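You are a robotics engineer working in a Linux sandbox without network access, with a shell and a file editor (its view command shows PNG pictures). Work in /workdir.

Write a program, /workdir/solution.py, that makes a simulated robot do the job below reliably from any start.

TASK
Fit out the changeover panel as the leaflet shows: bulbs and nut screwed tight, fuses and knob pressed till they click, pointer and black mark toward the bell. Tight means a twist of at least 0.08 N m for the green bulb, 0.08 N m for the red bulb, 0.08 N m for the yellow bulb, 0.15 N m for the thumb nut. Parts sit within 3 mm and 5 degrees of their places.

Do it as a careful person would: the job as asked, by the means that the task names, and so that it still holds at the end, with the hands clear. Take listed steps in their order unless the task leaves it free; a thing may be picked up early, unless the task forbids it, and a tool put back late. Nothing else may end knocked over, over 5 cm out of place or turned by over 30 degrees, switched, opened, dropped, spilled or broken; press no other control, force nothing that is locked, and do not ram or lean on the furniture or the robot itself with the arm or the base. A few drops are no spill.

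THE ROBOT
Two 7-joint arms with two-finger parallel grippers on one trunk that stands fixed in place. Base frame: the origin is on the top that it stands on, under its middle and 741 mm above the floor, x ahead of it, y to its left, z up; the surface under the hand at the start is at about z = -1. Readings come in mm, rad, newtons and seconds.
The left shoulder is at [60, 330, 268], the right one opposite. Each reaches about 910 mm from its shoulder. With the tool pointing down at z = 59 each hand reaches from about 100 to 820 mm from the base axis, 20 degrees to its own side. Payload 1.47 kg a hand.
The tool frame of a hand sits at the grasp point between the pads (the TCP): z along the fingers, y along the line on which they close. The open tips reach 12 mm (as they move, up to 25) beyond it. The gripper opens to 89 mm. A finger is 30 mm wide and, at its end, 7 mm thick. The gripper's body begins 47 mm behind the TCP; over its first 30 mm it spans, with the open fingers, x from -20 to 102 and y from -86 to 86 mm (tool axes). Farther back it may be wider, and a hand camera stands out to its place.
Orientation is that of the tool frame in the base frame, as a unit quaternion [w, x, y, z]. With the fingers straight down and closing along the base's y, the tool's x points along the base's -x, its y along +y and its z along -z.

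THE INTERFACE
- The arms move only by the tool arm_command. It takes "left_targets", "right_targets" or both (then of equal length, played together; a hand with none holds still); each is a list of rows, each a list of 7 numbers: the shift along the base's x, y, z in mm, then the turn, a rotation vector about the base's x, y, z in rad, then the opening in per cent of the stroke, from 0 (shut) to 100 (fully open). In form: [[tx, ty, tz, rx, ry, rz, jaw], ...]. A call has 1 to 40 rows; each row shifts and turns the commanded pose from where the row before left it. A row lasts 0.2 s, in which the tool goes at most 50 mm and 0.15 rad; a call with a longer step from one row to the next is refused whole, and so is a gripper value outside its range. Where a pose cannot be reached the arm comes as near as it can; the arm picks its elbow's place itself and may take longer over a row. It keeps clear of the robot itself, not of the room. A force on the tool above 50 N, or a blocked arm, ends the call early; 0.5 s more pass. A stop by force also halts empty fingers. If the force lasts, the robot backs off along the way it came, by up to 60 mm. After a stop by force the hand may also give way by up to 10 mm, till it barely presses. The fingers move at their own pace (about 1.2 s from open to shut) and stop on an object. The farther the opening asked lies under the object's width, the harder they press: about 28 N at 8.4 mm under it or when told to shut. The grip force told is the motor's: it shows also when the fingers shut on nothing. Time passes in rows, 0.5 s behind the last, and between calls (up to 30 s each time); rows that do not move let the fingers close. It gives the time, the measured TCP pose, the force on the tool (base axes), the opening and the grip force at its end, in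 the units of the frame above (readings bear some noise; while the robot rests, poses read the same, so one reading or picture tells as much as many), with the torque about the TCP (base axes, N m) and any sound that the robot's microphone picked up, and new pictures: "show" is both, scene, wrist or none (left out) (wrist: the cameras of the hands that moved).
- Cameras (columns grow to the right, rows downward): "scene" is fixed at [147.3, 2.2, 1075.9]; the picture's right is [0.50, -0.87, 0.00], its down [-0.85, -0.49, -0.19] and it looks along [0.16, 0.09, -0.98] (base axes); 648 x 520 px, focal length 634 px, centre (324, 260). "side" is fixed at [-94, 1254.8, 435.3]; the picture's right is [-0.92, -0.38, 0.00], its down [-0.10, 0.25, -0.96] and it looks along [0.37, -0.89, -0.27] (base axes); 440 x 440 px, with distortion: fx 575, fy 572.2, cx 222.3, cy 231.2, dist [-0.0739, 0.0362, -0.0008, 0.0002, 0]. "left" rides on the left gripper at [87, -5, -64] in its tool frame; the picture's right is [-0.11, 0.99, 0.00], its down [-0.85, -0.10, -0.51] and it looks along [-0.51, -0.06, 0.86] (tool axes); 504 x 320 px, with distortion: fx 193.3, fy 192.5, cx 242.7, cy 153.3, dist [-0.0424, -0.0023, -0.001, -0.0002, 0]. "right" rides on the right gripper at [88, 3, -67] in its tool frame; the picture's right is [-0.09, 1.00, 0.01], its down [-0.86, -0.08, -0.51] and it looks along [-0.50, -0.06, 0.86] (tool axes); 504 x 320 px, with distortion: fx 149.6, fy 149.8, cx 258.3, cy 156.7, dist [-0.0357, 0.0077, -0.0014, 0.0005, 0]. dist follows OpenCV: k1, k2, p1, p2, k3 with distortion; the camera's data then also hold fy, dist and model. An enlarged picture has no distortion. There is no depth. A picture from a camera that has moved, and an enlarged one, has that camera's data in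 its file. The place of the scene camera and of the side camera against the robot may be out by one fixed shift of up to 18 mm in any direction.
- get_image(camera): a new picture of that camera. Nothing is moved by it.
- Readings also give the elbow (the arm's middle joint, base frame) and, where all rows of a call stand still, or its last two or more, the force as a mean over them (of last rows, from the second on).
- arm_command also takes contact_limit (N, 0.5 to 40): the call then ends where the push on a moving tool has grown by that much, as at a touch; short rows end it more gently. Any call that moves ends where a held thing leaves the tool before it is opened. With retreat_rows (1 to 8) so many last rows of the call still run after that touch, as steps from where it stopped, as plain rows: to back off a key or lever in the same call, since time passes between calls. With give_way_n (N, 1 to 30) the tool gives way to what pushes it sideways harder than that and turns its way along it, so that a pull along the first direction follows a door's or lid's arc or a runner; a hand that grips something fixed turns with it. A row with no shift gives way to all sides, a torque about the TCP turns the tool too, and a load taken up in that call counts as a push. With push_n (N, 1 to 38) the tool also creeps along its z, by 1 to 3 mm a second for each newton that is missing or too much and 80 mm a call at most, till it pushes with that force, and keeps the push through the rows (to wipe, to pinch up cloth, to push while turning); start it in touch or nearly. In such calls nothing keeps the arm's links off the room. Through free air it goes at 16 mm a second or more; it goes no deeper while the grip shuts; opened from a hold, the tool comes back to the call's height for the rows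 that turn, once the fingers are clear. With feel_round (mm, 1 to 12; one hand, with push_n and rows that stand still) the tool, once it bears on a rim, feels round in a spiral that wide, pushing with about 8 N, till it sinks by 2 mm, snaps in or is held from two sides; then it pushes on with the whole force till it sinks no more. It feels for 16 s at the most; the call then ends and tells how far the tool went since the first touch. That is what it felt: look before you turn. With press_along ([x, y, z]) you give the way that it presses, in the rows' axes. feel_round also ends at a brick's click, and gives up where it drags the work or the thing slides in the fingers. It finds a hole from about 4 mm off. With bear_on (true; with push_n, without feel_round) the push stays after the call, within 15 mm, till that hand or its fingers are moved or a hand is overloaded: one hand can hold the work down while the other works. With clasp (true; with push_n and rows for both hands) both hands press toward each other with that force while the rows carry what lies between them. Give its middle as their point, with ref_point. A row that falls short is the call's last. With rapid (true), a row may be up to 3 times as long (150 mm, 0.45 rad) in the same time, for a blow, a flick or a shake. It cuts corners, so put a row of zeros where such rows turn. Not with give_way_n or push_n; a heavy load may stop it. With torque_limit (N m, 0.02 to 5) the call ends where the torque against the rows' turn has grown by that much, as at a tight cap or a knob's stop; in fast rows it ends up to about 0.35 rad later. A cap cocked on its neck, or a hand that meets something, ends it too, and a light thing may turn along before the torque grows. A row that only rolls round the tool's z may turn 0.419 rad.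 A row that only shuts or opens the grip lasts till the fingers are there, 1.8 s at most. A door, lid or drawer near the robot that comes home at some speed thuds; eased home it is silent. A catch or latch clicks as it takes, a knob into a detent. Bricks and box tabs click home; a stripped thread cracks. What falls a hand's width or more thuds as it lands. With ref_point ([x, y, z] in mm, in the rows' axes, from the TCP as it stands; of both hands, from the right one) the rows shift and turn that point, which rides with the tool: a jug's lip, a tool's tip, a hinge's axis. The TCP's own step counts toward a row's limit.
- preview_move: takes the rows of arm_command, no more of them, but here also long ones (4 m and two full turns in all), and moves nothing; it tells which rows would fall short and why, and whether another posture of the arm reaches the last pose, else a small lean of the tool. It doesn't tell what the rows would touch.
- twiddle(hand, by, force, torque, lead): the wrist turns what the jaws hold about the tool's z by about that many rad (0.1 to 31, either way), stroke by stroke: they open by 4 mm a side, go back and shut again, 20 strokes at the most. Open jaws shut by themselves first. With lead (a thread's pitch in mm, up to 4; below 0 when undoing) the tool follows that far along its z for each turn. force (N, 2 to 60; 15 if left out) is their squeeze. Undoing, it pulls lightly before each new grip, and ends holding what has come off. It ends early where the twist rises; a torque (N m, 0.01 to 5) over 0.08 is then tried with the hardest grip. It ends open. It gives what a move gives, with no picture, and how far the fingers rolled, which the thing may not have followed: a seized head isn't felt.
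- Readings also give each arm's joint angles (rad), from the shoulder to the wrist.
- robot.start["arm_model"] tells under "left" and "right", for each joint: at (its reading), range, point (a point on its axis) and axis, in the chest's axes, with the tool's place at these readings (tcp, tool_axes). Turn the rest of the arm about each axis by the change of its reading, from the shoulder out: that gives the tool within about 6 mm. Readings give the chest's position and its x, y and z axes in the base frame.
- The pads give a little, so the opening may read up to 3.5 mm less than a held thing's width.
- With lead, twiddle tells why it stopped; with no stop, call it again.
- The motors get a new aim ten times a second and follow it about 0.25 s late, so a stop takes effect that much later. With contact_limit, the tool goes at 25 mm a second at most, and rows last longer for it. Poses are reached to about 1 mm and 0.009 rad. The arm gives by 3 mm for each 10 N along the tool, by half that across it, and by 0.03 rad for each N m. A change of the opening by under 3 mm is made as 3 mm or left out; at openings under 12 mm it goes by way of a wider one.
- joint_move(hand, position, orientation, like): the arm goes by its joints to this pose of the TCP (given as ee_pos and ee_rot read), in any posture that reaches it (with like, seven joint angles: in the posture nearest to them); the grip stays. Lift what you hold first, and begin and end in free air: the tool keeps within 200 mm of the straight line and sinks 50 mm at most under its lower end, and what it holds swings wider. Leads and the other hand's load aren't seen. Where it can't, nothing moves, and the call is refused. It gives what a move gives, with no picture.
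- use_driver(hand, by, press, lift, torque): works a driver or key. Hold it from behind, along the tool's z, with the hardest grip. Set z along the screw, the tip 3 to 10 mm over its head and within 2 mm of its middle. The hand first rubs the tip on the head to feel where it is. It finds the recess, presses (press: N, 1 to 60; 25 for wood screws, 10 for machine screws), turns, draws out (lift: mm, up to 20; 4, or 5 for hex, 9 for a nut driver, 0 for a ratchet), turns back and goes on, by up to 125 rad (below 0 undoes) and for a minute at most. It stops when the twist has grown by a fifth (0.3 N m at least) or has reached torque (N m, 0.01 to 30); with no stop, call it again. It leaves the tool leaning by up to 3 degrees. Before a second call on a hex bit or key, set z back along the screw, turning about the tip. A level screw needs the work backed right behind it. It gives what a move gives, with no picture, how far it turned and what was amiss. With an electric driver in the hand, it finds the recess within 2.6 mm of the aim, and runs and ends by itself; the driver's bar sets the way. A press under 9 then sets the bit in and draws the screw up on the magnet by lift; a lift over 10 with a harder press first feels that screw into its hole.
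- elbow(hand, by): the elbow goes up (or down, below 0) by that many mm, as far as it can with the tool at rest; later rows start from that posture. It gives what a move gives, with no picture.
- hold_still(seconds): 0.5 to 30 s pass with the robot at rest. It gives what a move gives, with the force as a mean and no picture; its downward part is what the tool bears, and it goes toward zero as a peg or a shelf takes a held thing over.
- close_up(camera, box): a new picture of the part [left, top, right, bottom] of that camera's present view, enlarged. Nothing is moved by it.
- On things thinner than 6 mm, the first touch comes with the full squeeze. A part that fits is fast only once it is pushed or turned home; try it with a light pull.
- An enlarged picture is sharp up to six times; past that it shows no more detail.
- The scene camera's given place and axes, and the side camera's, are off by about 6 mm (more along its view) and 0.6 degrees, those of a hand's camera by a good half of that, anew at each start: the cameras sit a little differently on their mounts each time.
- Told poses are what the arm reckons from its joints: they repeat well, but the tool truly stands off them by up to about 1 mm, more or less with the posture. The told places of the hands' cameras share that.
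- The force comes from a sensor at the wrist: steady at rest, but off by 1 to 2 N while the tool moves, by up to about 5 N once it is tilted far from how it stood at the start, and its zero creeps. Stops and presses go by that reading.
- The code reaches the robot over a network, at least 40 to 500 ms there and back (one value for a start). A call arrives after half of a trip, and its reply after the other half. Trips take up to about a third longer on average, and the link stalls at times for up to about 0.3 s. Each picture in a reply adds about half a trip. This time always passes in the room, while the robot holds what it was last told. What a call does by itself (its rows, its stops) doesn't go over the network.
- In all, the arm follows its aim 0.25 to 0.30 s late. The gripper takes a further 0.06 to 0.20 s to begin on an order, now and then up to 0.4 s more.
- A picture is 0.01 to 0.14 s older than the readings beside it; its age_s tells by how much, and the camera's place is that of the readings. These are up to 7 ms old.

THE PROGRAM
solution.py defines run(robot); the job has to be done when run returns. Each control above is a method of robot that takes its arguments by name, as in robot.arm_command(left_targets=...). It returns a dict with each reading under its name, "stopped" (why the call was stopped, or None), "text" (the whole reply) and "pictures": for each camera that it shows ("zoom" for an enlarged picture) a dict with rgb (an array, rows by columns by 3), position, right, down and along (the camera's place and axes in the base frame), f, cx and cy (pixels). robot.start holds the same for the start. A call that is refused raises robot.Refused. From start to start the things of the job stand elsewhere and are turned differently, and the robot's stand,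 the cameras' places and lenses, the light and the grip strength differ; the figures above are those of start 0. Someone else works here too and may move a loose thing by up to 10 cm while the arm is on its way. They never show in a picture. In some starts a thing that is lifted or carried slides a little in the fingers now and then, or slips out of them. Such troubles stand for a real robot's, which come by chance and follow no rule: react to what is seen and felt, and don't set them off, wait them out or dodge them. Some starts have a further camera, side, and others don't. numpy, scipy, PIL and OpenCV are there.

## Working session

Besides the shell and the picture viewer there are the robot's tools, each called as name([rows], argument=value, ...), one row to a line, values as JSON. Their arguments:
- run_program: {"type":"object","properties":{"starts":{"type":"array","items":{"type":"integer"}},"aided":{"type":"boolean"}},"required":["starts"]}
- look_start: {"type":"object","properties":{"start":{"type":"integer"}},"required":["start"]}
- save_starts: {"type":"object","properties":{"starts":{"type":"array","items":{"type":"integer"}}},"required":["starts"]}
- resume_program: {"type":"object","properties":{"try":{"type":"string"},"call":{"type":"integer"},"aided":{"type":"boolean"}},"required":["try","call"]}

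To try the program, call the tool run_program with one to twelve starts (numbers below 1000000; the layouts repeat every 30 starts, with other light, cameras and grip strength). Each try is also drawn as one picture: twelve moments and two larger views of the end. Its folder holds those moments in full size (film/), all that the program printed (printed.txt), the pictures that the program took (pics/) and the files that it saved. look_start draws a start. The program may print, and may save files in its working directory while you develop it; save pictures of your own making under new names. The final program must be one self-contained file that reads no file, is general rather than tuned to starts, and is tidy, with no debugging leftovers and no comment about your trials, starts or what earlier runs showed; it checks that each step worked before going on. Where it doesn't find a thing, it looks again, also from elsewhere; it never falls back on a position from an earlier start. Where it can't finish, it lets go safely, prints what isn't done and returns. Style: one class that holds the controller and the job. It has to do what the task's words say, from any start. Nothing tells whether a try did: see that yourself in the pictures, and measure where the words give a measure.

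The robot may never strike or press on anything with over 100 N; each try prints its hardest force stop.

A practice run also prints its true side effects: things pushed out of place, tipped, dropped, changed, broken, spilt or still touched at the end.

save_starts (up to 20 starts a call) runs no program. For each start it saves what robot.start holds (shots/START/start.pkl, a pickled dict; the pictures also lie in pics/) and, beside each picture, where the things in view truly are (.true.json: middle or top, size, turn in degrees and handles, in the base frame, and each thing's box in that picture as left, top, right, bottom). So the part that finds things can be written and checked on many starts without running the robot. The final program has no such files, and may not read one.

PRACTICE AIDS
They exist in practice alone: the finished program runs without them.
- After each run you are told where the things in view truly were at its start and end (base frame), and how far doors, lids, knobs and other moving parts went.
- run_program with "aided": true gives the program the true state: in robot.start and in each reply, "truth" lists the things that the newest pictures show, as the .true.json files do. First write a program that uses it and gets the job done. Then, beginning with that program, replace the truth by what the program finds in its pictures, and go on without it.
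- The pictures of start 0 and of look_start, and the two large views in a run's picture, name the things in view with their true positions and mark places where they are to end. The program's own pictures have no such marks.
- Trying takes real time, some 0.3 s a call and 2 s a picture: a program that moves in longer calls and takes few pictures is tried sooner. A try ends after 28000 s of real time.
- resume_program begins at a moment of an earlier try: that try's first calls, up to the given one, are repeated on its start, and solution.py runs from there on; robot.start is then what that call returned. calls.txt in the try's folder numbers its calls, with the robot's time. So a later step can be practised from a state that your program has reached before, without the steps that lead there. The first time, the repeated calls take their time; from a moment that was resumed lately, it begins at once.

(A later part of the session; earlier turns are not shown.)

```bash
cd /workdir && cat src/e_motion.py src/f_look.py
```

```text
# ---------------------------------------------------------------- the controller and the job

HANDS = ("left", "right")
PARKED = np.array([-1.35, -0.35, 0.0, 2.25, 0.0, 1.25, -1.5])
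HOVER = 70.0
GIVE = 0.3  # mm by which the arm yields sideways to each newton
FINE = (4, 3, 2, 1.5, 1, 0.7)


def cost_of(choice):
    return choice.cost


def has_clicked(part):
    """Whether the last sound since a part came into its place was that of its catch taking."""
    return part.sounds[-1:] in (["snap"], ["click"])


class Fitter:
    """Drives both arms, keeps track of where things lie, and fits the parts one after another."""

    def __init__(self, robot):
        self.robot = robot
        self.state = robot.start
        self.table = 0.0
        self.fixtures = {}
        self.parts = []
        self.held = dict.fromkeys(HANDS)
        self.last_seen = self.backdrop = self.unsearched = self.in_shadow = None
        self.leads, self.doubtful = [], []
        self.jaws = {hand: self.width(hand) for hand in HANDS}
        self.aims = {hand: self.tool(hand) for hand in HANDS}
        self.sounds = []
        self.setbacks = 0
        self.chance = np.random.default_rng(0)
        chest = shift(*self.state["chest position"])
        self.arms = {hand: make_arm(self.state["arm_model"][hand], chest) for hand in HANDS}
        self.lenses = {name: self.state["pictures"].get(name) or robot.get_image(camera=name)["pictures"][name]
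                       for name in (*HANDS, "scene")}
        self.mounts = {name: inverse(self.carrier(name)) @ camera_pose(lens)
                       for name, lens in self.lenses.items()}

    # ------------------------------------------------------------ readings

    def tool(self, hand):
        pose = shift(*self.state[hand + "_ee_pos"])
        pose[:3, :3] = Rotation.from_quat(np.roll(self.state[hand + "_ee_rot"], -1)).as_matrix()
        return pose

    def carrier(self, camera):
        return self.tool(camera) if camera in HANDS else np.eye(4)

    def joints(self, hand):
        return np.array(self.state[hand + "_joint angles"])

    def width(self, hand):
        return self.state[hand + "_grip_width"]

    def force(self, hand):
        return np.array(self.state[hand + "_force"])

    def record(self, hand, reply, aim):
        """Keeps a move's readings, the sounds heard in it and the pose that the hand is now told to hold."""
        self.state = reply
        self.sounds += re.findall("snap|click|pop", " ".join(re.findall("heard:.*", reply["text"])))
        is_off = aim is None or norm(step_to(aim, self.tool(hand)) * [1, 1, 1, 100, 100, 100]) > 2
        self.aims[hand] = self.tool(hand) if is_off and (aim is None or reply["stopped"]) else aim

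    # ------------------------------------------------------------ clearances and postures

    def obstacles(self, ignore=()):
        """All that stands on the table, but for the parts in the hands and those to ignore."""
        ignore = [id(part) for part in (*ignore, *self.held.values())]
        things = [(part.kind, part.pose) for part in self.parts if id(part) not in ignore]
        things += [(kind, pose) for kind, pose in self.fixtures.items() if kind != "leaflet"]
        return [obstacle(pose, solid) for kind, pose in things for solid in SHAPES[kind].solids] + self.tall()

    def tall(self):
        """The trunk, the leaflet and the wall behind it."""
        leaflet = self.fixtures.get("leaflet")
        if leaflet is None:
            return [*TRUNK, obstacle(np.eye(4), box(400, 1000, 0, 270, 790))]
        return [*TRUNK, obstacle(leaflet @ LEAFLET_LEAN, box(432, 316, -80, 4, 0, 152)),
                obstacle(leaflet, box(3000, 400, 0, 2000, 0, 320))]

    def hand_room(self, poses, opening, obstacles, load=None):
        """How far the hand, with the load's balls, stays from table and obstacles at each pose."""
        balls = hand_balls(opening) if load is None else np.vstack([hand_balls(opening), load])
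        centres = carried(poses, balls)
        return (np.minimum(gaps(obstacles, centres), centres[..., 2] - self.table) - balls[:, 3]).min(1)

    def arm_balls(self, hand, angles, opening):
        """Centres, radii and link numbers of the larger balls of an arm and its hand."""
        balls = hand_balls(opening)
        balls = balls[balls[:, 3] > 5]
        centres = np.concatenate([link_centres(self.arms[hand], angles),
                                  carried(tool_poses(self.arms[hand], angles), balls)], 1)
        return centres, np.r_[LINK_BALLS[:, 4], balls[:, 3]], np.r_[LINK_BALLS[:, 0], [7] * len(balls)]

    def arm_room(self, hand, angles, opening, other_angles=PARKED):
        """How far the arm stays from the room, from itself and from the other arm in each posture."""
        centres, radii, links = self.arm_balls(hand, angles, opening)
        other = self.arm_balls(HANDS[hand == "left"], other_angles, STROKE)[0]

        def apart(mine, theirs, their_centres):
            spans = norm(centres[:, mine, None] - their_centres[:, None, theirs])
            return (spans - radii[mine, None] - radii[theirs]).min((1, 2))

        swung = (links > 1) & (links < 7)
        free = np.minimum(gaps(self.tall(), centres[:, swung]), centres[:, swung, 2] - self.table - 65)
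        return np.min([(free - radii[swung]).min(1) - 5,
                       apart((links > 4) & (links < 7), links < 3, centres) - 26,
                       apart(links == 7, links < 3, centres) - 22,
                       apart(links == 7, (links > 2) & (links < 6), centres) + 10,
                       apart(links > 2, radii > 20, other) - 20], 0)

    def postures(self, hand, poses, opening, lift=0.0):
        """For each pose, the best posture lift above it from which it is reached, and its cost."""
        arm, swings = self.arms[hand], (0.0, 0.8, -0.8)
        goals = np.concatenate([poses] * len(swings))
        low, fits = solve_joints(arm, goals, np.vstack([seed_joints(arm, poses, swing) for swing in swings]))
        high, also = solve_joints(arm, raised(goals, lift), low, rounds=8)
        fits &= also & (np.abs(high - low).max(1) < 0.8)
        cost = np.full(len(goals), np.inf)
        if fits.any():
            room = np.minimum(self.arm_room(hand, low[fits], opening), self.arm_room(hand, high[fits], opening))
            slack = np.minimum(low[fits] - arm.limits[0], arm.limits[1] - low[fits])
            cost[fits] = (np.where(room > 0, np.exp(-room / 20), np.inf) + np.exp(-slack / 0.2).sum(1)
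                          + 0.1 * (low[fits][:, [2, 4]] ** 2).sum(1) + 0.5 * np.exp(-(low[fits, 5] / 0.3) ** 2))
        best = cost.reshape(len(swings), -1).argmin(0) * len(poses) + np.arange(len(poses))
        return high[best], cost[best]

    def load_balls(self, hand):
        part = self.held[hand]
        if part is None:
            return None
        points = SHAPES[part.kind].points
        points = apply(part.in_hand, points[::max(1, len(points) // 40) | 1])
        return np.c_[points, np.full(len(points), 2.0)]

    def route(self, hand, goal):
        """Postures to pass through, the goal last, so that the arm touches nothing on its way."""
        arm, start, opening = self.arms[hand], self.joints(hand), self.width(hand)
        obstacles = [*self.obstacles(), obstacle(shift(0, 0, self.table), box(3000, 3000, -50, 30))]
        load, other = self.load_balls(hand), self.joints(HANDS[hand == "left"])

        def rooms(angles):
            return np.c_[self.hand_room(tool_poses(arm, angles), opening, obstacles, load),
                         self.arm_room(hand, angles, opening, other)]

        ends = np.array([start, goal])
        needed = np.minimum(rooms(ends).min(0) - 3, [22, 10])

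        def is_free(a, b):
            return (rooms(np.linspace(a, b, 3 + int(np.abs(b - a).max() / 0.04))) > needed).all()

        def lifted(angles, height):
            return list(solve_joints(arm, raised(tool_poses(arm, angles), height), angles, rounds=8)[0])

        middles = np.array([start + share * (goal - start) for share in (0.5, 0.25, 0.75)])
        ways = [[], *([via] for height in (50, 110, 180) for via in lifted(middles, height)),
                *(lifted(ends, height) for height in (80, 160, 240))]
        scatter = self.chance.normal(size=(300, 7)) * np.linspace(0.15, 0.9, 300)[:, None]
        detours = np.clip(middles[0] + scatter, arm.limits[0] + 0.1, arm.limits[1] - 0.1)
        ways += [[via] for via in detours[(rooms(detours) > needed + 10).all(1)]]
        for way in ways:
            legs = list(zip([start, *way], [*way, goal]))
            if all(is_free(a, b) for a, b in legs):
                return [posture for a, b in legs for posture in straight_legs(arm, a, b)]
        raise RuntimeError("no free way for the " + hand + " arm")

    # ------------------------------------------------------------ moving

    def rows(self, hand, steps, **options):
        """Moves the tool by steps. With options it goes straight down, and the readings tell how far."""
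        jaw = min(100.0, 100 * self.jaws[hand] / STROKE)
        targets = [[*map(float, step), jaw] for step in steps]
        reply = self.robot.arm_command(**{hand + "_targets": targets}, **options)
        aim = nudged(self.aims[hand], np.sum(steps, 0))
        if options:
            aim[2, 3] = reply[hand + "_ee_pos"][2]
        self.record(hand, reply, None if "feel_round" in options else aim)

    def set_jaws(self, hand, opening):
        self.jaws[hand] = max(0.0, float(opening))
        self.rows(hand, np.zeros((2, 6)))

    def glide(self, hand, goal, pace=25.0, **options):
        """Moves the tool straight to a pose at up to pace mm a row; says whether nothing stopped it."""
        step = step_to(self.aims[hand], goal)
        count = int(min(39, max(norm(step[:3]) / pace, norm(step[3:]) / 0.1) + 1))
        self.rows(hand, [step / count] * count + [0 * step], **options)
        return not self.state["stopped"]

    def lift(self, hand, height, pace=25.0):
        self.glide(hand, raised(self.aims[hand], height), pace)

    def push(self, hand, force, unloaded, count=6, **options):
        """Bears straight down with a force, giving way to what the force has gained sideways over unloaded."""
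        steps = np.zeros((count, 6))
        aside = (self.force(hand) - unloaded)[:2]
        if norm(aside) > 1 and not options:
            steps[0, :2] = GIVE * aside
        self.rows(hand, steps, push_n=force, press_along=[0, 0, -1], **options)

    def park(self):
        for hand in HANDS:
            self.travel(hand, PARKED)

    def hover(self, hand, pose):
        """Brings the tool over a pose, in a posture from which it can go straight down to it."""
        postures, costs = self.postures(hand, pose[None], STROKE, HOVER)
        if costs[0] == np.inf:
            raise RuntimeError("the " + hand + " arm does not reach there")
        self.travel(hand, postures[0])

    def swing(self, hand, start, goal, splits=3):
        """Makes one move by the joints; where the robot refuses it whole, in halves."""
        pose = tool_poses(self.arms[hand], goal)[0]
        quaternion = np.roll(Rotation.from_matrix(pose[:3, :3]).as_quat(), 1)
        try:
            self.record(hand, self.robot.joint_move(hand=hand, position=pose[:3, 3].tolist(),
                                                    orientation=quaternion.tolist(), like=goal.tolist()), pose)
        except self.robot.Refused:
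            if not splits:
                raise
            self.swing(hand, start, (start + goal) / 2, splits - 1)
            self.swing(hand, (start + goal) / 2, goal, splits - 1)
        if self.state["stopped"]:
            raise RuntimeError(self.state["stopped"])

    def travel(self, hand, goal):
        """Goes by the joints to a posture, after the other arm has made way, and comes to rest there."""
        if goal is not PARKED:
            self.travel(HANDS[hand == "left"], PARKED)
        if np.abs(self.joints(hand) - goal).max() < (0.2 if goal is PARKED else 0.002):
            return
        for posture in self.route(hand, goal):
            self.swing(hand, self.joints(hand), posture)
        self.rows(hand, np.zeros((1, 6)))

    # ------------------------------------------------------------ looking

    def camera(self, name):
        return self.carrier(name) @ self.mounts[name]

    def screens(self, camera):
        solids = hand_screens(self.width(camera)) if camera in HANDS else []
        return [apply(inverse(self.mounts[camera]), solid) for solid in solids]

    def look(self, camera, points, margin=10.0):
        """An enlarged view that takes in the points and margin mm around them."""
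        lens, pose = self.lenses[camera], self.camera(camera)
        size = np.array(lens["rgb"].shape[1::-1])
        local = apply(inverse(pose), np.atleast_2d(points))
        depth = np.maximum(local[:, 2:], 20.0)
        pixels = [lens["cx"], lens["cy"]] + lens["f"] * local[:, :2] / depth
        low, high = (pixels - margin * lens["f"] / depth).min(0), (pixels + margin * lens["f"] / depth).max(0)
        half = size / 2 * np.clip(((high - low) / size).max(), 1 / 6, 1)
        middle = np.clip((low + high) / 2, half, size - half)
        frame = np.rint(np.r_[middle - half, middle + half]).astype(int).tolist()
        picture = self.robot.close_up(camera=camera, box=frame)["pictures"]["zoom"]
        return make_view(picture, pose, self.screens(camera))

    def overview(self, camera):
        """A camera's whole view in fine detail, blended from nine enlarged pictures."""
        lens, zoom = self.lenses[camera], 2.6
        size = np.array(lens["rgb"].shape[1::-1])
        whole = {"f": zoom * lens["f"], "cx": zoom * lens["cx"], "cy": zoom * lens["cy"]}
        total = 0
        for corner in itertools.product((0, 0.5, 1), repeat=2):
            low = np.array(corner) * size * (1 - 1 / zoom)
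            frame = np.rint(np.r_[low, low + size / zoom]).astype(int).tolist()
            tile = self.robot.close_up(camera=camera, box=frame)["pictures"]["zoom"]
            scale = whole["f"] / tile["f"]
            offset = [whole[key] - 0.5 - scale * (tile[key] - 0.5) for key in ("cx", "cy")]
            fade = np.outer(*(np.bartlett(count + 2)[1:-1] for count in tile["rgb"].shape[:2]))
            layers = np.dstack([tile["rgb"] * fade[..., None], fade]).astype(np.float32)
            total = total + cv2.warpAffine(layers, np.c_[scale * np.eye(2), offset],
                                           tuple((zoom * size).astype(int)))
        whole["rgb"] = total[..., :3] / (total[..., 3:] + 1e-9)
        return make_view(whole, self.camera(camera), self.screens(camera))

    def viewpoints(self, hand, target, distance, tilts):
        """Tool poses from which the hand's camera faces the target, with their postures and costs."""
        mount = self.mounts[hand]
        aim = shift(*-apply(mount, [0, -0.15 * distance, distance]))
        poses = np.array([shift(*target) @ turn(Z, yaw) @ turn(Y, tilt) @ DOWN @ aim
                          for tilt in tilts for yaw in range(0, 360, 20)])
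        postures, costs = self.postures(hand, poses, STROKE)
        return poses, postures, np.where(self.hand_room(poses, STROKE, self.obstacles()) > 30, costs, np.inf)

    def views_around(self, hand, target, distance, margin, count):
        """Views of a target from a hand's camera, each from the side that differs most from those before."""
        poses, postures, costs = self.viewpoints(hand, target, distance, (-10, 15, 45))
        novelty = 1.6 - np.abs(poses[:, 2, 0] - 0.3)
        views = []
        self.set_jaws(hand, STROKE)
        for _ in range(min(count, np.isfinite(costs).sum())):
            choice = np.argmax(3 * novelty - costs - 0.1 * norm(postures - self.joints(hand)))
            eyes = (poses @ self.mounts[hand])[:, :3, 3]
            turns = np.array([norm(step_to(pose, poses[choice])[3:]) for pose in poses])
            change = np.minimum(turns, 1.6) / 2 + norm(eyes - eyes[choice]) / distance
            novelty = np.minimum(novelty, change) if views else change
            self.travel(hand, postures[choice])
            views.append(self.look(hand, target, margin))
        return views

    def screen_off(self, view, things):
        """Tells a view which things, each a kind and a pose, may stand in its way."""
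        view.screens += [hull_planes(apply(inverse(view.pose) @ pose, solid))
                         for kind, pose in things for solid in SHAPES[kind].solids]

    def find_panel(self, view):
        """Seeks the panel all over the table's middle; gives its pose, or None."""
        spot = np.array([340, -40, self.table])
        for _, pose in search(SHAPES["panel"], lying("panel", np.eye(4), range(0, 360, 3)), view, spot, 380, 4, 3):
            pose, match = fit_pose(SHAPES["panel"], pose, [view], [20, 20, 25, 0.012, 0.012, 0.1],
                                   (12, 8, 6, 4, 3, 2, 1.5, 1))
            if match > 0.62:
                return pose
        return None

    def find_leaflet(self, view):
        poses = lying("leaflet", np.eye(4), range(-130, -49, 3))
        found = [hit for x in (580, 680) for y in range(-400, 401, 100)
                 for hit in search(SHAPES["leaflet"], poses, view, np.array([x, y, self.table]), 70, 5)]
        score, pose = max(found, key=lambda hit: hit[0])
        pose, match = fit_pose(SHAPES["leaflet"], pose, [view], [20, 20, 0, 0, 0, 0.1], (15, 10, 6, 4))
        LOG("leaflet", score, match, pose[:3, 3], heading(pose[:, 0]))
        if score > 0.2:
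            self.fixtures["leaflet"] = pose

    def calibrate(self, scene):
        """Finds the panel, the table's height and how the three cameras truly sit, from views of the panel."""
        model, seen = SHAPES["panel"], self.fixtures["panel"]
        shots = []
        for hand in HANDS:
            for view in self.views_around(hand, middle_of("panel", self.fixtures["panel"]), 270, 105, 4):
                panel, match = fit_pose(model, self.fixtures["panel"], [view], [20, 20, 20, 0.01, 0.01, 0.03],
                                        (16, 16, 12, 12, 8, 6, 4, 3, 2, 1.5, 1))
                LOG("calib", hand, match, panel[:3, 3])
                if match > 0.6:
                    self.fixtures["panel"] = panel
                    shots.append((hand, view.pose @ inverse(self.mounts[hand]), view))
        if any(sum(shot[0] == hand for shot in shots) < 2 for hand in HANDS):
            raise RuntimeError("the hands' cameras do not find the panel")
        panel = self.fixtures["panel"]
        panel = shift(*panel[:3, 3]) @ turn(Z, heading(panel[:, 0]))

        def unpack(steps):
            steps = steps.reshape(-1, 6)
            mounts = {hand: nudged(self.mounts[hand], step) for hand, step in zip(HANDS, steps[1:])}
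            return nudged(panel, steps[0]), mounts, steps[3:]

        def sightings(steps):
            pose, mounts, play = unpack(steps)
            return [(model, inverse(nudged(tool, step) @ mounts[hand]) @ pose, view)
                    for (hand, tool, view), step in zip(shots, play)]

        spread = [8, 8, 8, 0, 0, 0.02] + ([4] * 3 + [0.008] * 3) * 2 + ([0.3] * 3 + [0.001] * 3) * len(shots)
        steps, matches = adjust(sightings, spread, (8, 6, 4, 3, 2, 1.5, 1, 1, 0.7))
        LOG("calibrated", steps.reshape(-1, 6) * [1, 1, 1, 1e3, 1e3, 1e3], np.array(matches))
        self.fixtures["panel"], mounts, _ = unpack(steps)
        self.table = self.fixtures["panel"][2, 3]
        self.mounts.update(mounts, scene=self.fixtures["panel"] @ inverse(seen) @ scene.pose)
        scene.pose = self.mounts["scene"]
```

```bash
cd /workdir && cat src/g_plan.py
```

```text
    # ------------------------------------------------------------ keeping track of things

    def missing(self):
        """Kind and colour of each thing whose whereabouts are unknown."""
        wanted = [(place.kind, place.colour) for place in SEATS] + [("bulb block", None), ("grooved block", None)]
        for part in self.parts:
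            wanted.remove((part.kind, part.colour))
        return wanted

    def loose(self, place):
        return [part for part in self.parts
                if (part.kind, part.colour) == (place.kind, place.colour) and part.seat is None]

    def forget(self, part):
        self.parts = [other for other in self.parts if other is not part]
        self.last_seen = middle_of(part.kind, part.pose)

    def move_panel(self, pose):
        for part in self.parts:
            if part.seat is not None:
                part.pose = pose @ inverse(self.fixtures["panel"]) @ part.pose
        self.fixtures["panel"] = pose

    def take_note(self, things):
        """Adds those of the things that are missing and stand where nothing else does."""
        for thing in things:
            if ((thing.kind, thing.colour) in self.missing()
                    and gaps(self.obstacles(), middle_of(thing.kind, thing.pose)) > 4):
                LOG("found", thing.kind, thing.colour, thing.worth, middle_of(thing.kind, thing.pose))
                self.parts.append(thing)

    def take_stock(self, view, spots, radius):
        """Takes note of the missing things that the view shows around the spots; gives the doubtful ones."""
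        for count in (3, 12):
            found = [thing for kind in sorted({kind for kind, _ in self.missing()}) for spot in spots
                     for thing in detect(kind, view, np.r_[spot[:2], self.table], radius, count, self.obstacles())]
            found.sort(key=worth_of, reverse=True)
            self.take_note(thing for thing in found if thing.worth > 1.1)
        return [thing for thing in found if 0.6 < thing.worth <= 1.1]

    def changes(self, view):
        """Spots where the scene differs from how it first looked, and no known part accounts for that."""
        kernel = np.ones((7, 7), np.uint8)
        excess = np.maximum(view.tone - cv2.dilate(self.backdrop.tone, kernel),
                            cv2.erode(self.backdrop.tone, kernel) - view.tone)
        changed = (excess.max(2) > 0.1).astype(np.float32)
        for kind, pose in self.backdrop.things + [(part.kind, part.pose) for part in self.parts]:
            if kind in GRIPS:
                ring = cv2.convexHull(pixels_of(view, apply(pose, SHAPES[kind].points)).astype(np.int32))
                cv2.fillConvexPoly(changed, ring, 0)
                cv2.polylines(changed, [ring], True, 0, 16)
        spots = np.stack(np.meshgrid(np.arange(-60, 760, 5), np.arange(-760, 760, 5), self.table + 20), -1)[:, :, 0]
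        weight = sample(cv2.GaussianBlur(changed, (0, 0), 12), pixels_of(view, spots))
        peaks = (weight == ndimage.maximum_filter(weight, 15)) & (weight > 0.12)
        spots, weight = spots[peaks], weight[peaks]
        if self.last_seen is not None:
            weight /= 1 + (norm((spots - self.last_seen)[:, :2]) / 200) ** 2
        return [spot for spot in spots[np.argsort(-weight)[:20]] if self.in_sight(view, spot[None])]

    def find_clutter(self, view):
        for kind in ("tea glass", "tin"):
            found = [thing for y in (-600, -400, 400, 600) for x in (580, 780)
                     for thing in detect(kind, view, np.array([x, y, self.table]), 110, 1)]
            best = max(found, key=worth_of, default=None)
            LOG(kind, best and (best.worth, best.pose[:3, 3]))
            if best and best.worth > 0.8:
                self.fixtures[kind] = best.pose

    def in_sight(self, view, points):
        """Which points the view takes in, with no arm and nothing tall before them."""
        eye = view.pose[:3, 3]
        local = apply(inverse(view.pose), points)
        clear = in_picture(view, project(view, local), 20) & ~behind(view.screens, np.zeros(3), local, -3.0)
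        rays = points[:, None] + np.linspace(0.02, 0.75, 30)[:, None] * (eye - points)[:, None]
        clear &= gaps(self.tall(), rays).min(1) > 15
        for hand in HANDS:
            centres, radii, _ = self.arm_balls(hand, self.joints(hand), STROKE)
            for centre, radius in zip(centres[0], radii):
                if norm(centre - eye) > 200:
                    clear &= norm(rays - centre).min(1) > radius + 25
        return clear

    def survey(self, view=None):
        """Finds the panel and the loose things anew with the scene camera; hidden ones are kept in mind."""
        if view is None:
            self.park()
            view = self.overview("scene")
            panel = self.find_panel(view)
            if panel is not None and norm(step_to(panel, self.fixtures["panel"]) * [1, 1, 0, 0, 0, 150]) > 3:
                self.move_panel(shift(*panel[:2, 3], self.table) @ turn(Z, heading(panel[:, 0])))
        before = [part for part in self.parts if part.seat is None]
        self.parts = [part for part in self.parts if part.seat is not None]
        self.take_note(part for part in before
                       if fit_pose(SHAPES[part.kind], part.pose, [view], [2, 2, 0, 0, 0, 0], (3, 2, 1))[1] > 0.72)
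        self.doubtful = self.take_stock(view, list(itertools.product((130, 480), (-540, -180, 180, 540))), 190)
        self.take_note(part for part in before if not self.in_sight(view, part.pose[None, :3, 3]))
        spots = np.array([(x, y, self.table + 10) for x in range(-40, 621, 30) for y in range(-630, 631, 30)])
        self.unsearched = spots[gaps(self.tall(), spots) > 15]
        self.in_shadow = ~self.in_sight(view, self.unsearched)
        view.things = [(part.kind, part.pose) for part in self.parts]
        self.backdrop = self.backdrop or view
        self.leads = self.changes(view)[:3]
        LOG("leads", np.array(self.leads).round().tolist(), self.missing())
        DRAW("survey", view, *[(part.kind, part.pose) for part in self.parts])

    def examine(self, place, spot):
        """Looks at a spot from three sides, and takes note of the place's part if it lies there in any way."""
        obstacles = self.obstacles()
        ground = np.r_[spot[:2], self.table]
        floors = [ground] + [ground + BOARD_TOP * Z] * int(gaps(obstacles, ground + 15 * Z) < 30)
        target = floors[-1] + 10 * Z
        hand = max(HANDS, key=lambda hand: np.exp(-self.viewpoints(hand, target, 210, (-10, 15, 45))[2]).sum())
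        views = self.views_around(hand, target, 210, 55, 3)
        for view in views:
            self.screen_off(view, [("panel", self.fixtures["panel"]), *((part.kind, part.pose) for part in self.parts)])
        part = locate(place.kind, place.colour, views, floors, obstacles) if views else None
        [DRAW(f"examine{k}", view, *[(part.kind, part.pose)] * bool(part)) for k, view in enumerate(views) if part]
        if part is not None and part.worth > 0.55:
            part.is_examined = True
            self.take_note([part])

    def seek(self, place):
        """Seeks a place's part with the hands' cameras: where the scene camera hints at it, then all over."""
        hints = [middle_of(part.kind, part.pose) for part in self.doubtful
                 if (part.kind, part.colour) == (place.kind, place.colour)]
        spots = self.leads + hints[:2] + [self.last_seen] * (self.last_seen is not None)
        for k, spot in enumerate(spots):
            if not self.loose(place) and all(norm((spot - other)[:2]) > 20 for other in spots[:k]):
                LOG("examine", spot)
                self.examine(place, spot)
        for _ in range(12):
            if not self.loose(place) and len(self.unsearched):
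                self.search_on(place)
        if not self.loose(place):
            raise RuntimeError("it is nowhere to be seen")

    def search_on(self, place):
        """Looks with a hand's camera at the likeliest stretch of the table that is still unsearched."""
        spots = self.unsearched
        odds = (0.05 + self.in_shadow) * np.exp(-norm((spots[:, :2] - [300, 0]) / [260, 500]) ** 4)
        if self.last_seen is not None:
            odds += np.exp(-(norm(spots[:, :2] - self.last_seen[:2]) / 120) ** 2)
        spot = spots[np.argmax(np.exp(-(norm(spots[:, None] - spots) / 100) ** 2) @ odds)]
        choices = [(cost + abs(pose[2, 0] - 0.35), hand, posture) for hand in HANDS for distance in (250, 320)
                   for pose, posture, cost in zip(*self.viewpoints(hand, spot, distance, (-20, 0, 20, 45)))]
        cost, hand, posture = min(choices, key=lambda choice: choice[0])
        done = norm(spots - spot) < (45 if cost < np.inf else 100)
        LOG("search", spot, hand, cost, self.missing())
        if cost < np.inf:
            self.travel(hand, posture)
            self.set_jaws(hand, STROKE)
            view = self.look(hand, spot, 130)
            hints = [part for part in self.take_stock(view, [spot], 150)
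                     if (part.kind, part.colour) == (place.kind, place.colour)]
            DRAW("search", view, *[(part.kind, part.pose) for part in self.parts])
            done |= self.in_sight(view, spots) & (np.abs(spots - spot).max(1) < 140)
            if hints and not self.loose(place):
                self.examine(place, middle_of(place.kind, hints[0].pose))
        self.unsearched, self.in_shadow = spots[~done], self.in_shadow[~done]

    # ------------------------------------------------------------ planning a carry

    def tip_room(self, poses, opening, obstacles):
        """How far the fingers' ends stay from the obstacles at each pose."""
        balls = hand_balls(opening)
        balls = balls[balls[:, 3] < 7]
        return (gaps(obstacles, carried(poses, balls), 15) - balls[:, 3]).min(1)

    def body_cost(self, poses, opening, obstacles):
        """Grows as the hand behind its fingertips comes near to things, on its way down to each pose."""
        balls = hand_balls(opening)
        balls = balls[balls[:, 3] > 7]
        centres = np.concatenate([carried(raised(poses, lift), balls) for lift in (0, HOVER / 2, HOVER)], 1)
        room = (np.minimum(gaps(obstacles, centres), centres[..., 2] - self.table) - np.tile(balls[:, 3], 3)).min(1)
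        return np.where(room > 2, np.exp(-np.abs(room) / 8), np.inf)

    def holds(self, kind, start, goal, obstacles):
        """For each attitude of the hand that suits both poses of a part, the best pinch."""
        found = []
        stride = 5 if degrees_between(start[2, :3], goal[2, :3]) > 30 else 15
        for way in GRIPS[kind]:
            corners = box(30, way.width + 14, *[tip_reach(way.width)] * 2)
            for tilt, frame in itertools.product(range(-180, 180, stride), way.frames):
                attitude = turn(Y, tilt) @ DOWN
                ends = np.array([start, goal]) @ frame
                leans = np.degrees(np.arccos(np.clip(-(ends @ attitude)[:, 2, 2], -1, 1)))
                if leans.max() > 66 or np.abs(ends[:, 2, 1]).max() > 0.4:
                    continue
                poses, costs = pinches(way, attitude)
                clear = np.all([carried(end @ poses, corners)[..., 2].min(1) > self.table + 1.5 for end in ends], 0)
                if not clear.any():
                    continue
                poses, costs = poses[clear], costs[clear]
                choices = []
                for gap in (9, 5, 2.5):
                    opening = min(way.width + 2 * gap, STROKE)
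                    room = np.min([self.tip_room(ends[0] @ poses, opening, obstacles),
                                   self.tip_room(ends[0] @ poses, way.width, obstacles),
                                   self.tip_room(ends[1] @ poses, way.width + 4, obstacles)], 0)
                    total = costs + np.where(room > 1, 2 * np.exp(-room / 2), np.inf) + 2 * np.exp(-gap / 2)
                    choices.append((total.min(), opening, total.argmin()))
                    if room[costs.argmin()] > 5:
                        break
                cost, opening, best = min(choices)
                if cost < np.inf:
                    cost += np.square(leans / 80).sum() + 3 * np.abs(ends[:, 2, 1]).sum()
                    cost += max(0, self.setbacks - 1) * self.chance.random()
                    found.append(SimpleNamespace(pose=frame @ poses[best], width=way.width, opening=opening, cost=cost))
        return found

    def reach_costs(self, hand, holds, poses, obstacles):
        """What it costs to have each hold (rows) on a part at each of its poses (columns)."""
        tools = np.array([poses @ hold.pose for hold in holds])
        costs = np.array([self.body_cost(row, hold.opening, obstacles) for hold, row in zip(holds, tools)])
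        free = costs < np.inf
        if free.any():
            costs[free] += self.postures(hand, tools[free], STROKE, HOVER)[1]
        return costs

    def carries(self, part, starts, goals):
        """For each goal pose, the best hand and hold that take the part there from one of the starts."""
        obstacles = self.obstacles([part])
        holds = self.holds(part.kind, starts[0], goals[0], obstacles)
        best = [SimpleNamespace(part=part, goal=goal, cost=np.inf, is_last=False) for goal in goals]
        for hand in HANDS if holds else ():
            taking = self.reach_costs(hand, holds, starts, obstacles).min(1) + [hold.cost for hold in holds]
            order = [k for k in np.argsort(taking)[:max(10, 60 // len(goals))] if taking[k] < np.inf]
            if order:
                costs = taking[order, None] + self.reach_costs(hand, [holds[k] for k in order], goals, obstacles)
                for carry, column in zip(best, costs.T):
                    if column.min() < carry.cost:
                        carry.cost, carry.hand, carry.hold = column.min(), hand, holds[order[column.argmin()]]
        return best

    def free_spots(self, part):
        """Roomy spots of the table that are easy to reach, well apart and the nearer to the part the better."""
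        spots = np.array([(x, y, self.table) for x in range(150, 561, 20) for y in range(-560, 561, 20)])
        room = gaps(self.obstacles([part]), spots + 5 * Z, 90)
        reach = np.min([np.abs(norm((spots - arm.shoulder)[:, :2]) - 420) for arm in self.arms.values()], 0)
        merit = np.where(room > 55, room - 0.15 * reach - 0.1 * norm(spots - part.pose[:3, 3]), -np.inf)
        chosen = []
        while len(chosen) < 6 and merit.max() > -np.inf:
            chosen.append(spots[merit.argmax()])
            merit[norm(spots - chosen[-1]) < 130] = -np.inf
        return chosen

    def staging(self, part, goals):
        """The best carry of a part to a free spot of the table, from where it is easily taken to a goal."""
        stops = np.array([shift(*spot) @ pose for spot in self.free_spots(part)
                          for pose in lying(part.kind, stances(part.kind)[0], range(0, 360, 30))])
        firsts = self.carries(part, part.pose[None], stops)
        for first, second in zip(firsts, self.carries(part, goals[::1 + len(goals) // 20], stops)):
            first.cost = 0.5 * first.cost + second.cost + 0.7 + norm((first.goal - part.pose)[:3, 3]) / 600
        return min(firsts, key=cost_of)

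    def tipping(self, part):
        """The carry that leaves a fallen part leaning least, so that it comes to rest more upright."""
        for tilt in (20, 45, 90):
            stops = [np.array([shift(*spot) @ pose for spot in self.free_spots(part)[:3]
                               for pose in lying(part.kind, turn(axis, tilt), range(0, 360, 30))])
                     for axis in (X, Y, -X, -Y)]
            best = min((carry for goals in stops for carry in self.carries(part, part.pose[None], goals)), key=cost_of)
            if best.cost < np.inf:
                break
        return best

    def plan(self, place):
        """The next carry for a place: of a part right there, or first to a handier pose on the table."""
        goals = self.fixtures["panel"] @ place.poses
        parts = self.loose(place)
        best = min((carry for part in parts for carry in self.carries(part, part.pose[None], goals)), key=cost_of)
        best.is_last = True
        if place.kind in MARKED and tilt_of(best.part.pose) > 45:
            best.cost = np.inf
        if best.cost > (3.5 if place.kind == "fuse" else 2.5):
            best = min([best, *(self.staging(part, goals) for part in parts)], key=cost_of)
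        if best.cost == np.inf:
            best = self.tipping(parts[0])
        if best.cost == np.inf:
            raise RuntimeError("no hand can take it where it lies")
        return best
```

```bash
cd /workdir && cat src/h_work.py; cat dev/dbg.py dev/main.py build.sh dev/sl.sh dev/ed.py
```

```text
    # ------------------------------------------------------------ carrying

    def view_of(self, hand, kind, pose):
        return self.look(hand, apply(pose, SHAPES[kind].points))

    def refit(self, part, views):
        """Refines the pose of a loose part; raises where it does not lie as it was thought to."""
        model = SHAPES[part.kind]
        pose, match = fit_pose(model, part.pose, views, [3, 3, 0.3, 0.005, 0.005, 0.05], FINE)
        askew, better = fit_pose(model, pose, views, [3, 3, 2, 0.2, 0.2, 0.1], (3, 3, *FINE[1:]))
        LOG("refit", part.kind, match, step_to(part.pose, pose) * [1, 1, 1, 57, 57, 57], better, degrees_between(askew[2, :3], pose[2, :3]))
        DRAW("refit", views[-1], (part.kind, pose))
        if match < 0.5 or better > match + 0.1:
            self.forget(part)
            raise RuntimeError("it does not lie as it was thought to")
        part.pose = pose

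    def pick(self, part, hand, hold):
        self.hover(hand, part.pose @ hold.pose)
        self.set_jaws(hand, hold.opening)
        views = [self.view_of(hand, part.kind, part.pose)]
        self.refit(part, views)
        self.glide(hand, raised(part.pose @ hold.pose, 40))
        if not self.glide(hand, part.pose @ hold.pose, contact_limit=5):
            raise RuntimeError("the fingers met something on their way down")
        self.refit(part, [*views, self.view_of(hand, part.kind, part.pose)])
        self.glide(hand, part.pose @ hold.pose)
        self.set_jaws(hand, hold.width - 9)
        LOG("gripped", self.width(hand), hold.width, self.state[hand + "_finger_force"], self.force(hand))
        if not -3.5 < self.width(hand) - hold.width < 1.5:
            raise RuntimeError("the fingers did not shut on it squarely")
        # The pads centre the part and square it up, so only its play along them is left.
        play = step_to(np.eye(4), inverse(part.pose @ hold.pose) @ self.tool(hand)) * [1, 0, 1, 0, 1, 0]
        part.in_hand = inverse(hold.pose @ nudged(np.eye(4), play))
        part.taken_at, part.width = self.tool(hand), self.width(hand)
        self.held[hand] = part
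        self.lift(hand, HOVER)
        self.check_hold(hand)

    def is_holding(self, hand):
        """Whether a part is still between the fingers; one that has left them is forgotten."""
        part = self.held[hand]
        if part is not None and self.width(hand) < part.width - 5:
            part.pose, self.held[hand] = self.tool(hand), None
            self.forget(part)
        return self.held[hand] is not None

    def check_hold(self, hand):
        """Looks how the part sits in the fingers now."""
        if not self.is_holding(hand):
            raise RuntimeError("it slipped out of the fingers")
        part, tool = self.held[hand], self.tool(hand)
        model, believed = SHAPES[part.kind], tool @ part.in_hand
        view = self.view_of(hand, part.kind, believed)
        pose, match = fit_pose(model, believed, [view], [0.4, 0.3, 0.3, 0.004, 0.01, 0.004], (1.5, 1, 0.7, 0.5), tool)
        LOG("hold", part.kind, match, step_to(part.in_hand, inverse(tool) @ pose) * [1, 1, 1, 57, 57, 57], self.width(hand))
        if match < 0.8:
            starts = [tool @ shift(x, 0, z) @ turn(Y, tilt) @ part.in_hand
                      for x in (-4, 0, 4) for z in (-4, 0, 4) for tilt in (-10, 0, 10)]
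            slid = max((fit_pose(model, start, [view], [3, 0.3, 3, 0.01, 0.15, 0.01], FINE, tool) for start in starts),
                       key=lambda fit: fit[1] - 0.01 * norm(step_to(believed, fit[0]) * [1, 1, 1, 30, 30, 30]))
            if slid[1] > match + 0.05:
                pose, match = slid
                LOG("SLID", part.kind, match, step_to(part.in_hand, inverse(tool) @ pose) * [1, 1, 1, 57, 57, 57], self.width(hand))
        DRAW("hold", view, (part.kind, pose))
        if match < 0.45:
            raise RuntimeError("it has slid too far in the fingers")
        part.in_hand = inverse(tool) @ pose

    def let_go(self, hand):
        """Opens the fingers a little and lifts the hand clear."""
        if self.is_holding(hand):
            part, self.held[hand] = self.held[hand], None
            part.pose = self.tool(hand) @ part.in_hand
        self.set_jaws(hand, self.width(hand) + 9)
        self.lift(hand, HOVER)

    def set_down(self, hand, tool):
        """Lowers the held part till it rests, with the tool at about the given pose, and lets it go."""
        self.glide(hand, raised(tool, 30), contact_limit=5)
        self.glide(hand, raised(tool, -8), 5, contact_limit=3)
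        self.let_go(hand)

    # ------------------------------------------------------------ fitting

    def sight_panel(self, hand, place):
        """Refines the panel's pose from a look around one of its places."""
        spot = (self.fixtures["panel"] @ place.poses[0])[:3, 3]
        view = self.look(hand, spot, 80)
        self.screen_off(view, [(part.kind, self.tool(hand) @ part.in_hand if part is self.held[hand] else part.pose)
                               for part in self.parts])
        pose, match = fit_pose(SHAPES["panel"], self.fixtures["panel"], [view], [3, 3, 0.5, 0.002, 0.002, 0.02],
                               (6, *FINE))
        LOG("panel", match, apply(pose @ inverse(self.fixtures["panel"]), spot) - spot, step_to(self.fixtures["panel"], pose)[3:] * 57)
        DRAW("panel", view, ("panel", pose))
        if match < 0.55:
            raise RuntimeError("the panel no longer lies where it did")
        spot = (pose @ place.poses[0])[:3, 3]
        self.move_panel(shift(*spot[:2], self.table) @ turn(Z, heading(pose[:, 0])) @ shift(*-place.poses[0][:2, 3], 0))

    def insert(self, hand, place, rough_goal):
        """Lowers the held part into its place till it rests there, and lets it go."""
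        part = self.held[hand]
        self.glide(hand, raised(rough_goal @ inverse(part.in_hand), place.rim + 14))
        for feel in (0, 2, 4):
            self.check_hold(hand)
            self.sight_panel(hand, place)
            goal = self.home_of(place, rough_goal)
            self.glide(hand, raised(goal @ inverse(part.in_hand), place.rim + 3))
            unloaded = self.force(hand)
            self.sounds = part.sounds = []
            for options in [{}, {"feel_round": feel}][:1 + bool(feel)]:
                self.push(hand, place.push, unloaded, 6 + int(place.rim / 2), **options)
                height = (self.tool(hand) @ part.in_hand - goal)[2, 3]
                LOG("sunk", place.name, step_to(np.eye(4), inverse(goal) @ self.tool(hand) @ part.in_hand) * [1, 1, 1, 57, 57, 57])
                if self.is_holding(hand) and height < place.rest + min(4, (place.rim - place.rest) / 2):
                    part.seat = place
                    if place.clicks:
                        self.click_home(hand, part, unloaded)
                    self.push(hand, 2, unloaded, 4)
                    self.let_go(hand)
                    return
            self.lift(hand, place.rim + 12 - height, 10)
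        raise RuntimeError("it does not go into its place")

    def home_of(self, place, pose):
        """Of the poses in which a part fits a place, the one that is turned least from the given one."""
        return min(self.fixtures["panel"] @ place.poses, key=lambda home: norm(step_to(home, pose)[3:]))

    def click_home(self, hand, part, unloaded):
        """Bears down a little harder each time till the part clicks, then eases off."""
        for force in range(14, part.seat.clicks + 2 * min(self.setbacks, 2) + 1, 2):
            if has_clicked(part):
                break
            self.push(hand, force, unloaded, 5)
        for force in (*range(force - 8, 4, -6), 4):
            self.push(hand, force, unloaded, 3)

    def come_over(self, place, height):
        """Brings a hand over a place, upright; gives it and its pose with the TCP height above the place."""
        poses = np.array([self.fixtures["panel"] @ place.poses[0] @ shift(0, 0, height) @ turn(Z, yaw) @ DOWN
                          for yaw in (ANY_WAY if place.lead else range(0, 360, 90))])
        crowding = self.body_cost(poses, STROKE / 2, self.obstacles())
        choices = []
        for hand in HANDS:
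            postures, costs = self.postures(hand, poses, STROKE, HOVER)
            costs += crowding + 0.15 * norm(postures - self.joints(hand)) + 0.5 * bool(place.lead) * np.abs(postures[:, 6])
            choices.append(SimpleNamespace(cost=costs.min(), hand=hand, pose=poses[costs.argmin()]))
        best = min(choices, key=cost_of)
        self.hover(best.hand, best.pose)
        self.set_jaws(best.hand, 60)
        on_panel = inverse(self.fixtures["panel"]) @ best.pose
        self.sight_panel(best.hand, place)
        return best.hand, self.fixtures["panel"] @ on_panel

    def inspect(self, hand, part, place, height):
        """Looks whether the part sits squarely in its place, height mm above home; raises if not."""
        goal = raised(self.home_of(place, part.pose), height)
        view = self.view_of(hand, part.kind, goal)
        self.screen_off(view, [("panel", self.fixtures["panel"])])
        part.pose, match = fit_pose(SHAPES[part.kind], goal, [view], [0.7, 0.7, 1.5, 0.02, 0.02, 0.1], FINE, goal)
        error = step_to(np.eye(4), inverse(goal) @ part.pose) * [1, 1, 1, 1, 1, len(place.poses) < 3]
        LOG("inspect", place.name, match, error * [1, 1, 1, 57, 57, 57])
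        DRAW("inspect", view, (part.kind, part.pose))
        if match < 0.45:
            self.forget(part)
            raise RuntimeError("it is not in its place")
        if norm(error[:3]) > 2.5 + height or norm(error[3:]) > np.radians(4.5 + height):
            raise RuntimeError("it does not sit squarely in its place")

    def press(self, hand, part, home):
        """Presses a part that rests in its place with shut fingers till it clicks."""
        self.set_jaws(hand, 0)
        self.glide(hand, raised(home, part.seat.rim + 5))
        unloaded = self.force(hand)
        self.push(hand, 6, unloaded, 12)
        LOG("touch", (self.tool(hand) - home)[2, 3])
        self.click_home(hand, part, unloaded)
        LOG("pressed", (self.tool(hand) - home)[2, 3])
        self.glide(hand, raised(home, HOVER))
        self.set_jaws(hand, 60)
        if not has_clicked(part):
            raise RuntimeError("it did not click home")

    def screw(self, hand, part, home):
        """Takes a part that rests in its place from above and turns it till it is tight."""
        place = part.seat
        self.set_jaws(hand, GRIPS[part.kind][0].width + 14)
        self.glide(hand, raised(home, 45))
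        if not self.glide(hand, raised(home, place.rest), contact_limit=5):
            raise RuntimeError("the fingers met something on their way down")
        for _ in range(4):
            self.record(hand, self.robot.twiddle(hand=hand, by=31, torque=place.torque, lead=place.lead), None)
            if self.state["stopped"]:
                break
        is_tight = "rose to the torque" in (self.state["stopped"] or "")
        LOG("screwed", (self.tool(hand) - home)[2, 3])
        self.lift(hand, HOVER)
        if not is_tight:
            raise RuntimeError("it did not come tight")

    def fasten(self, hand, part):
        """Screws or presses home a part that rests in its place, and looks whether it sits there well."""
        place = part.seat
        if place.lead or place.clicks and not has_clicked(part) or hand is None:
            way = GRIPS[part.kind][0]
            hand, home = self.come_over(place, way.face[:, 2].min() + tip_reach(way.width) if place.lead
                                        else SHAPES[part.kind].points[:, 2].max() + tip_reach(0))
            self.inspect(hand, part, place, place.rest)
            if place.lead:
                self.screw(hand, part, home)
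            elif place.clicks and not has_clicked(part):
                self.press(hand, part, home)
        self.inspect(hand, part, place, 0.0)

    # ------------------------------------------------------------ the job

    def attempt(self, place):
        """Finds the part for a place, carries it there and fastens it."""
        for part in self.parts:
            if part.seat is place:
                return self.fasten(None, part)
        for _ in range(8):
            self.seek(place)
            carry = self.plan(place)
            part, hand = carry.part, carry.hand
            LOG("PLAN", place.name, hand, carry.is_last, carry.cost, carry.hold.width, carry.hold.opening, degrees_between((part.pose @ carry.hold.pose)[:3, 2], -Z), part.pose[:3, 3], tilt_of(part.pose), carry.goal[:3, 3], tilt_of(carry.goal))
            if self.setbacks and not part.is_examined:
                self.examine_anew(place, part)
                continue
            self.pick(part, hand, carry.hold)
            self.hover(hand, carry.goal @ carry.hold.pose)
            if carry.is_last:
                self.insert(hand, place, carry.goal)
                return self.fasten(hand, part)
            self.check_hold(hand)
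            self.set_down(hand, carry.goal @ inverse(part.in_hand))
            part.pose = carry.goal
            if degrees_between(part.pose[2, :3], stances(part.kind)[0][2, :3]) > 5:
                self.examine_anew(place, part)
        raise RuntimeError("it does not come to lie handily")

    def examine_anew(self, place, part):
        self.forget(part)
        self.examine(place, self.last_seen)

    def recover(self):
        """Puts back what a hand still holds, and lifts the hands off the work."""
        for hand in HANDS:
            if self.is_holding(hand):
                self.lift(hand, 40)
                self.hover(hand, self.held[hand].taken_at)
                self.set_down(hand, self.held[hand].taken_at)
            elif self.hand_room(self.tool(hand)[None], self.width(hand), self.obstacles()) < 30:
                self.let_go(hand)

    def fit(self, place):
        self.last_seen = None
        for self.setbacks in range(6):
            try:
                SAVE(self)
                return self.attempt(place)
            except (RuntimeError, self.robot.Refused) as setback:
                print(f"{place.name}: {setback}")
                LOG("SETBACK", place.name, setback)
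                self.recover()
                self.survey()
        raise RuntimeError("too many setbacks")

    def prepare(self):
        self.park()
        view = self.overview("scene")
        self.fixtures["panel"] = self.find_panel(view)
        self.find_leaflet(view)
        self.calibrate(view)
        self.find_leaflet(view)
        self.find_clutter(view)
        self.survey(view)

    def work(self):
        self.prepare()
        for place in SEATS:
            self.fit(place)
        self.park()


def run(robot):
    Fitter(robot).work()

import pickle,time,traceback
from PIL import Image
np.set_printoptions(precision=2,suppress=True,linewidth=220)
_LOG=open('log.txt','w'); _F=[None]
def LOG(*a):
    t=_F[0].state['time'] if _F[0] else 0
    print(f'[{t:.0f} c{_N[0]}]',*[f'{x:.2f}' if isinstance(x,(float,np.floating)) else x for x in a],file=_LOG,flush=True)
_N=[0]; KEEP=True
def extra(r): return [re.sub(r': the force on the tool changed by as much as was asked; the commanded pose now lies on the row.s line, as far along as the tool got','',l) for l in r['text'].split('\n') if not l.startswith(('left_','right_','chest','time')) and 'joints allow' not in l and 'stops so far' not in l]
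class Spy:
    def __init__(s,r): s._r=r; s.start=r.start; s.Refused=r.Refused
    def __getattr__(s,n):
        fn=getattr(s._r,n)
        def call(**k):
            if time.time()-_T0>CAP_REAL or (_F[0] and _F[0].state['time']>CAP_SIM): raise Cap()
            _N[0]+=1
            try: r=fn(**k)
            except s.Refused as e: _N[0]-=1; LOG('REFUSED',n,str(e)[:300]); raise
            if n not in('close_up','get_image','preview_move'):
                h=k.get('hand') or ('left' if 'left_targets' in k else 'right')
                o={a:b for a,b in k.items() if a not in('hand','left_targets','right_targets','position','orientation','like','press_along')}
                if extra(r) or o: LOG('   >',n,h,o,r[h+'_ee_pos'],'F',r[h+'_force'],'T',r[h+'_ft_torque'],'w',r[h+'_grip_width'],r[h+'_finger_force'],extra(r))
            return r
        return call
def tpose(t):
    k={'porcelain fuse':'fuse','switch cover':'cover','bell gong':'gong','pointer knob':'knob','thumb nut':'nut','changeover panel':'panel'}.get(t['name'],'bulb' if t['name'].endswith('bulb') else t['name'])
    return k,np.array(t['centre'])
def DRAW(name,view,*things):
    im=cv2.resize(view.rgb.astype(np.uint8),None,fx=1.5,fy=1.5,interpolation=cv2.INTER_CUBIC)
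    for kind,pose in things:
        for p in outline(SHAPES[kind],inverse(view.pose)@pose,view,5).pixels: cv2.circle(im,tuple(int(round(16*(1.5*a+.25))) for a in p),10,(255,0,255),-1,cv2.LINE_AA,4)
    Image.fromarray(im).save(f'v{_N[0]:04d}_{name}.jpg',quality=85)
    if KEEP: pickle.dump((view.rgb.astype(np.uint8),view.pose,view.f,view.centre,view.screens,things),open(f'w{_N[0]:04d}_{name}.pkl','wb'))
def SAVE(f):
    pickle.dump({k:v for k,v in vars(f).items() if k not in('robot','state','prepare','fit','backdrop','travel')},open(f'st{_N[0]}.pkl','wb')); LOG('SAVED',_N[0])
def LOAD(robot,fn):
    f=Fitter.__new__(Fitter); vars(f).update(pickle.load(open(fn,'rb'))); f.robot=Spy(robot); f.state=robot.start; _F[0]=f; _N[0]=int(re.findall(r'st(\d+)\.pkl',fn)[0]); return f
import threading,os
CAP_REAL,CAP_SIM,DROP=2400,1800,0
_T0=time.time()
def _kill(): LOG('WATCHDOG'); os._exit(0)
_W=threading.Timer(CAP_REAL+120,_kill); _W.daemon=True; _W.start()
class Cap(BaseException): pass
def dropper(f,prob):
    rng=np.random.default_rng(int(f.lenses['scene']['rgb'].sum())); done=set(); travel=f.travel; fit=f.fit; cur=[None]
    def fit2(pl): cur[0]=id(pl); return fit(pl)
    def travel2(h,goal):
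        if f.held[h] is not None and cur[0] not in done:
            done.add(cur[0])
            if rng.random()<prob:
                R=f.route(h,goal); k=rng.integers(len(R))
                for q in R[:k]: f.swing(h,f.joints(h),q)
                a=f.joints(h); f.swing(h,a,a+rng.uniform(.1,.95)*(R[k]-a))
                d=(tool_poses(f.arms[h],R[k])[0]-f.tool(h))[:3,3]; d=d/norm(d)*min(20,norm(d)/3); d[2]=max(d[2],0)
                f.jaws[h]=STROKE; LOG('DROP',f.held[h].kind,f.tool(h)[:3,3]); f.rows(h,[np.r_[d,0,0,0]]*3+[np.zeros(6)]*4); f.set_jaws(h,0); f.lift(h,10)
                raise RuntimeError('test drop')
        return travel(h,goal)
    f.travel=travel2; f.fit=fit2
def run(robot):
    t0=time.time(); c0=time.process_time()
    try:
        if robot.start['time']>1:
            fn=open('/workdir/dev/resume.txt').read().strip(); f=LOAD(robot,fn)
            for p in f.parts:
                if p.seat: p.seat=[s for s in SEATS if np.allclose(s.poses[0],p.seat.poses[0])][0]
            import glob
            rgb,pose,ff,c,sc,th=pickle.load(open(sorted(glob.glob(os.path.dirname(fn)+'/w*survey.pkl'))[0],'rb')); f.backdrop=make_view(dict(rgb=rgb,f=ff,cx=c[0]+.5,cy=c[1]+.5),pose); f.backdrop.things=list(th)
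            DRAW('survey',f.backdrop,*th)
            f.prepare=lambda:None; fit=f.fit; f.fit=lambda pl:any(p.seat is pl for p in f.parts) or fit(pl)
        else: f=Fitter(Spy(robot)); _F[0]=f
        if DROP: dropper(f,DROP)
        f.work()
    except (Exception,Cap): LOG(traceback.format_exc()); print('CRASH',traceback.format_exc().strip().split('\n')[-1])
    LOG('END real',time.time()-t0,'cpu',time.process_time()-c0,os.getcwd())
#!/bin/bash
cd /workdir; cat src/*.py "$@" > solution.py; python3 -m py_compile solution.py
#!/bin/bash
# short log
cat /workdir/runs/$1/log.txt | sed -E "s/ +> (arm_command|joint_move) (left|right) (\{[^}]*\}) \[[^]]*, ([-0-9.]+)\] F (\[[^]]*\]) T \[[^]]*\] w ([0-9.]+) [0-9.]+/ > \3 z\4 F\5 w\6/; s/  +/ /g; s/'//g; s/; the commanded pose is now the measured one//" | grep -v "contact_limit.*\[\]$\|\] found \|^ \[\|\] calib\|\] leaflet\|\] tin\|\] tea" | cut -c1-${2:-190}
def sub(fn,old,new,n=1):
    p='/workdir/'+fn; s=open(p).read()
    assert s.count(old)>=1,(fn,old[:60]); assert n==0 or s.count(old)==n,(fn,'count',s.count(old),old[:60])
    open(p,'w').write(s.replace(old,new))
def redef(fn,name,new):
    "replace a function or method (up to the next blank line followed by a line of <= its indentation)"
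    import re
    p='/workdir/'+fn; L=open(p).read().split('\n')
    i=[k for k,l in enumerate(L) if re.match(r'(    )?def '+name+r'\(',l)]; assert len(i)==1,(name,i); i=i[0]
    ind=len(L[i])-len(L[i].lstrip()); j=i+1
    while j<len(L) and (not L[j].strip() or len(L[j])-len(L[j].lstrip())>ind): j+=1
    if new:
        while not L[j-1].strip(): j-=1
    L[i:j]=new.strip('\n').split('\n') if new else []
    open(p,'w').write('\n'.join(L))
```

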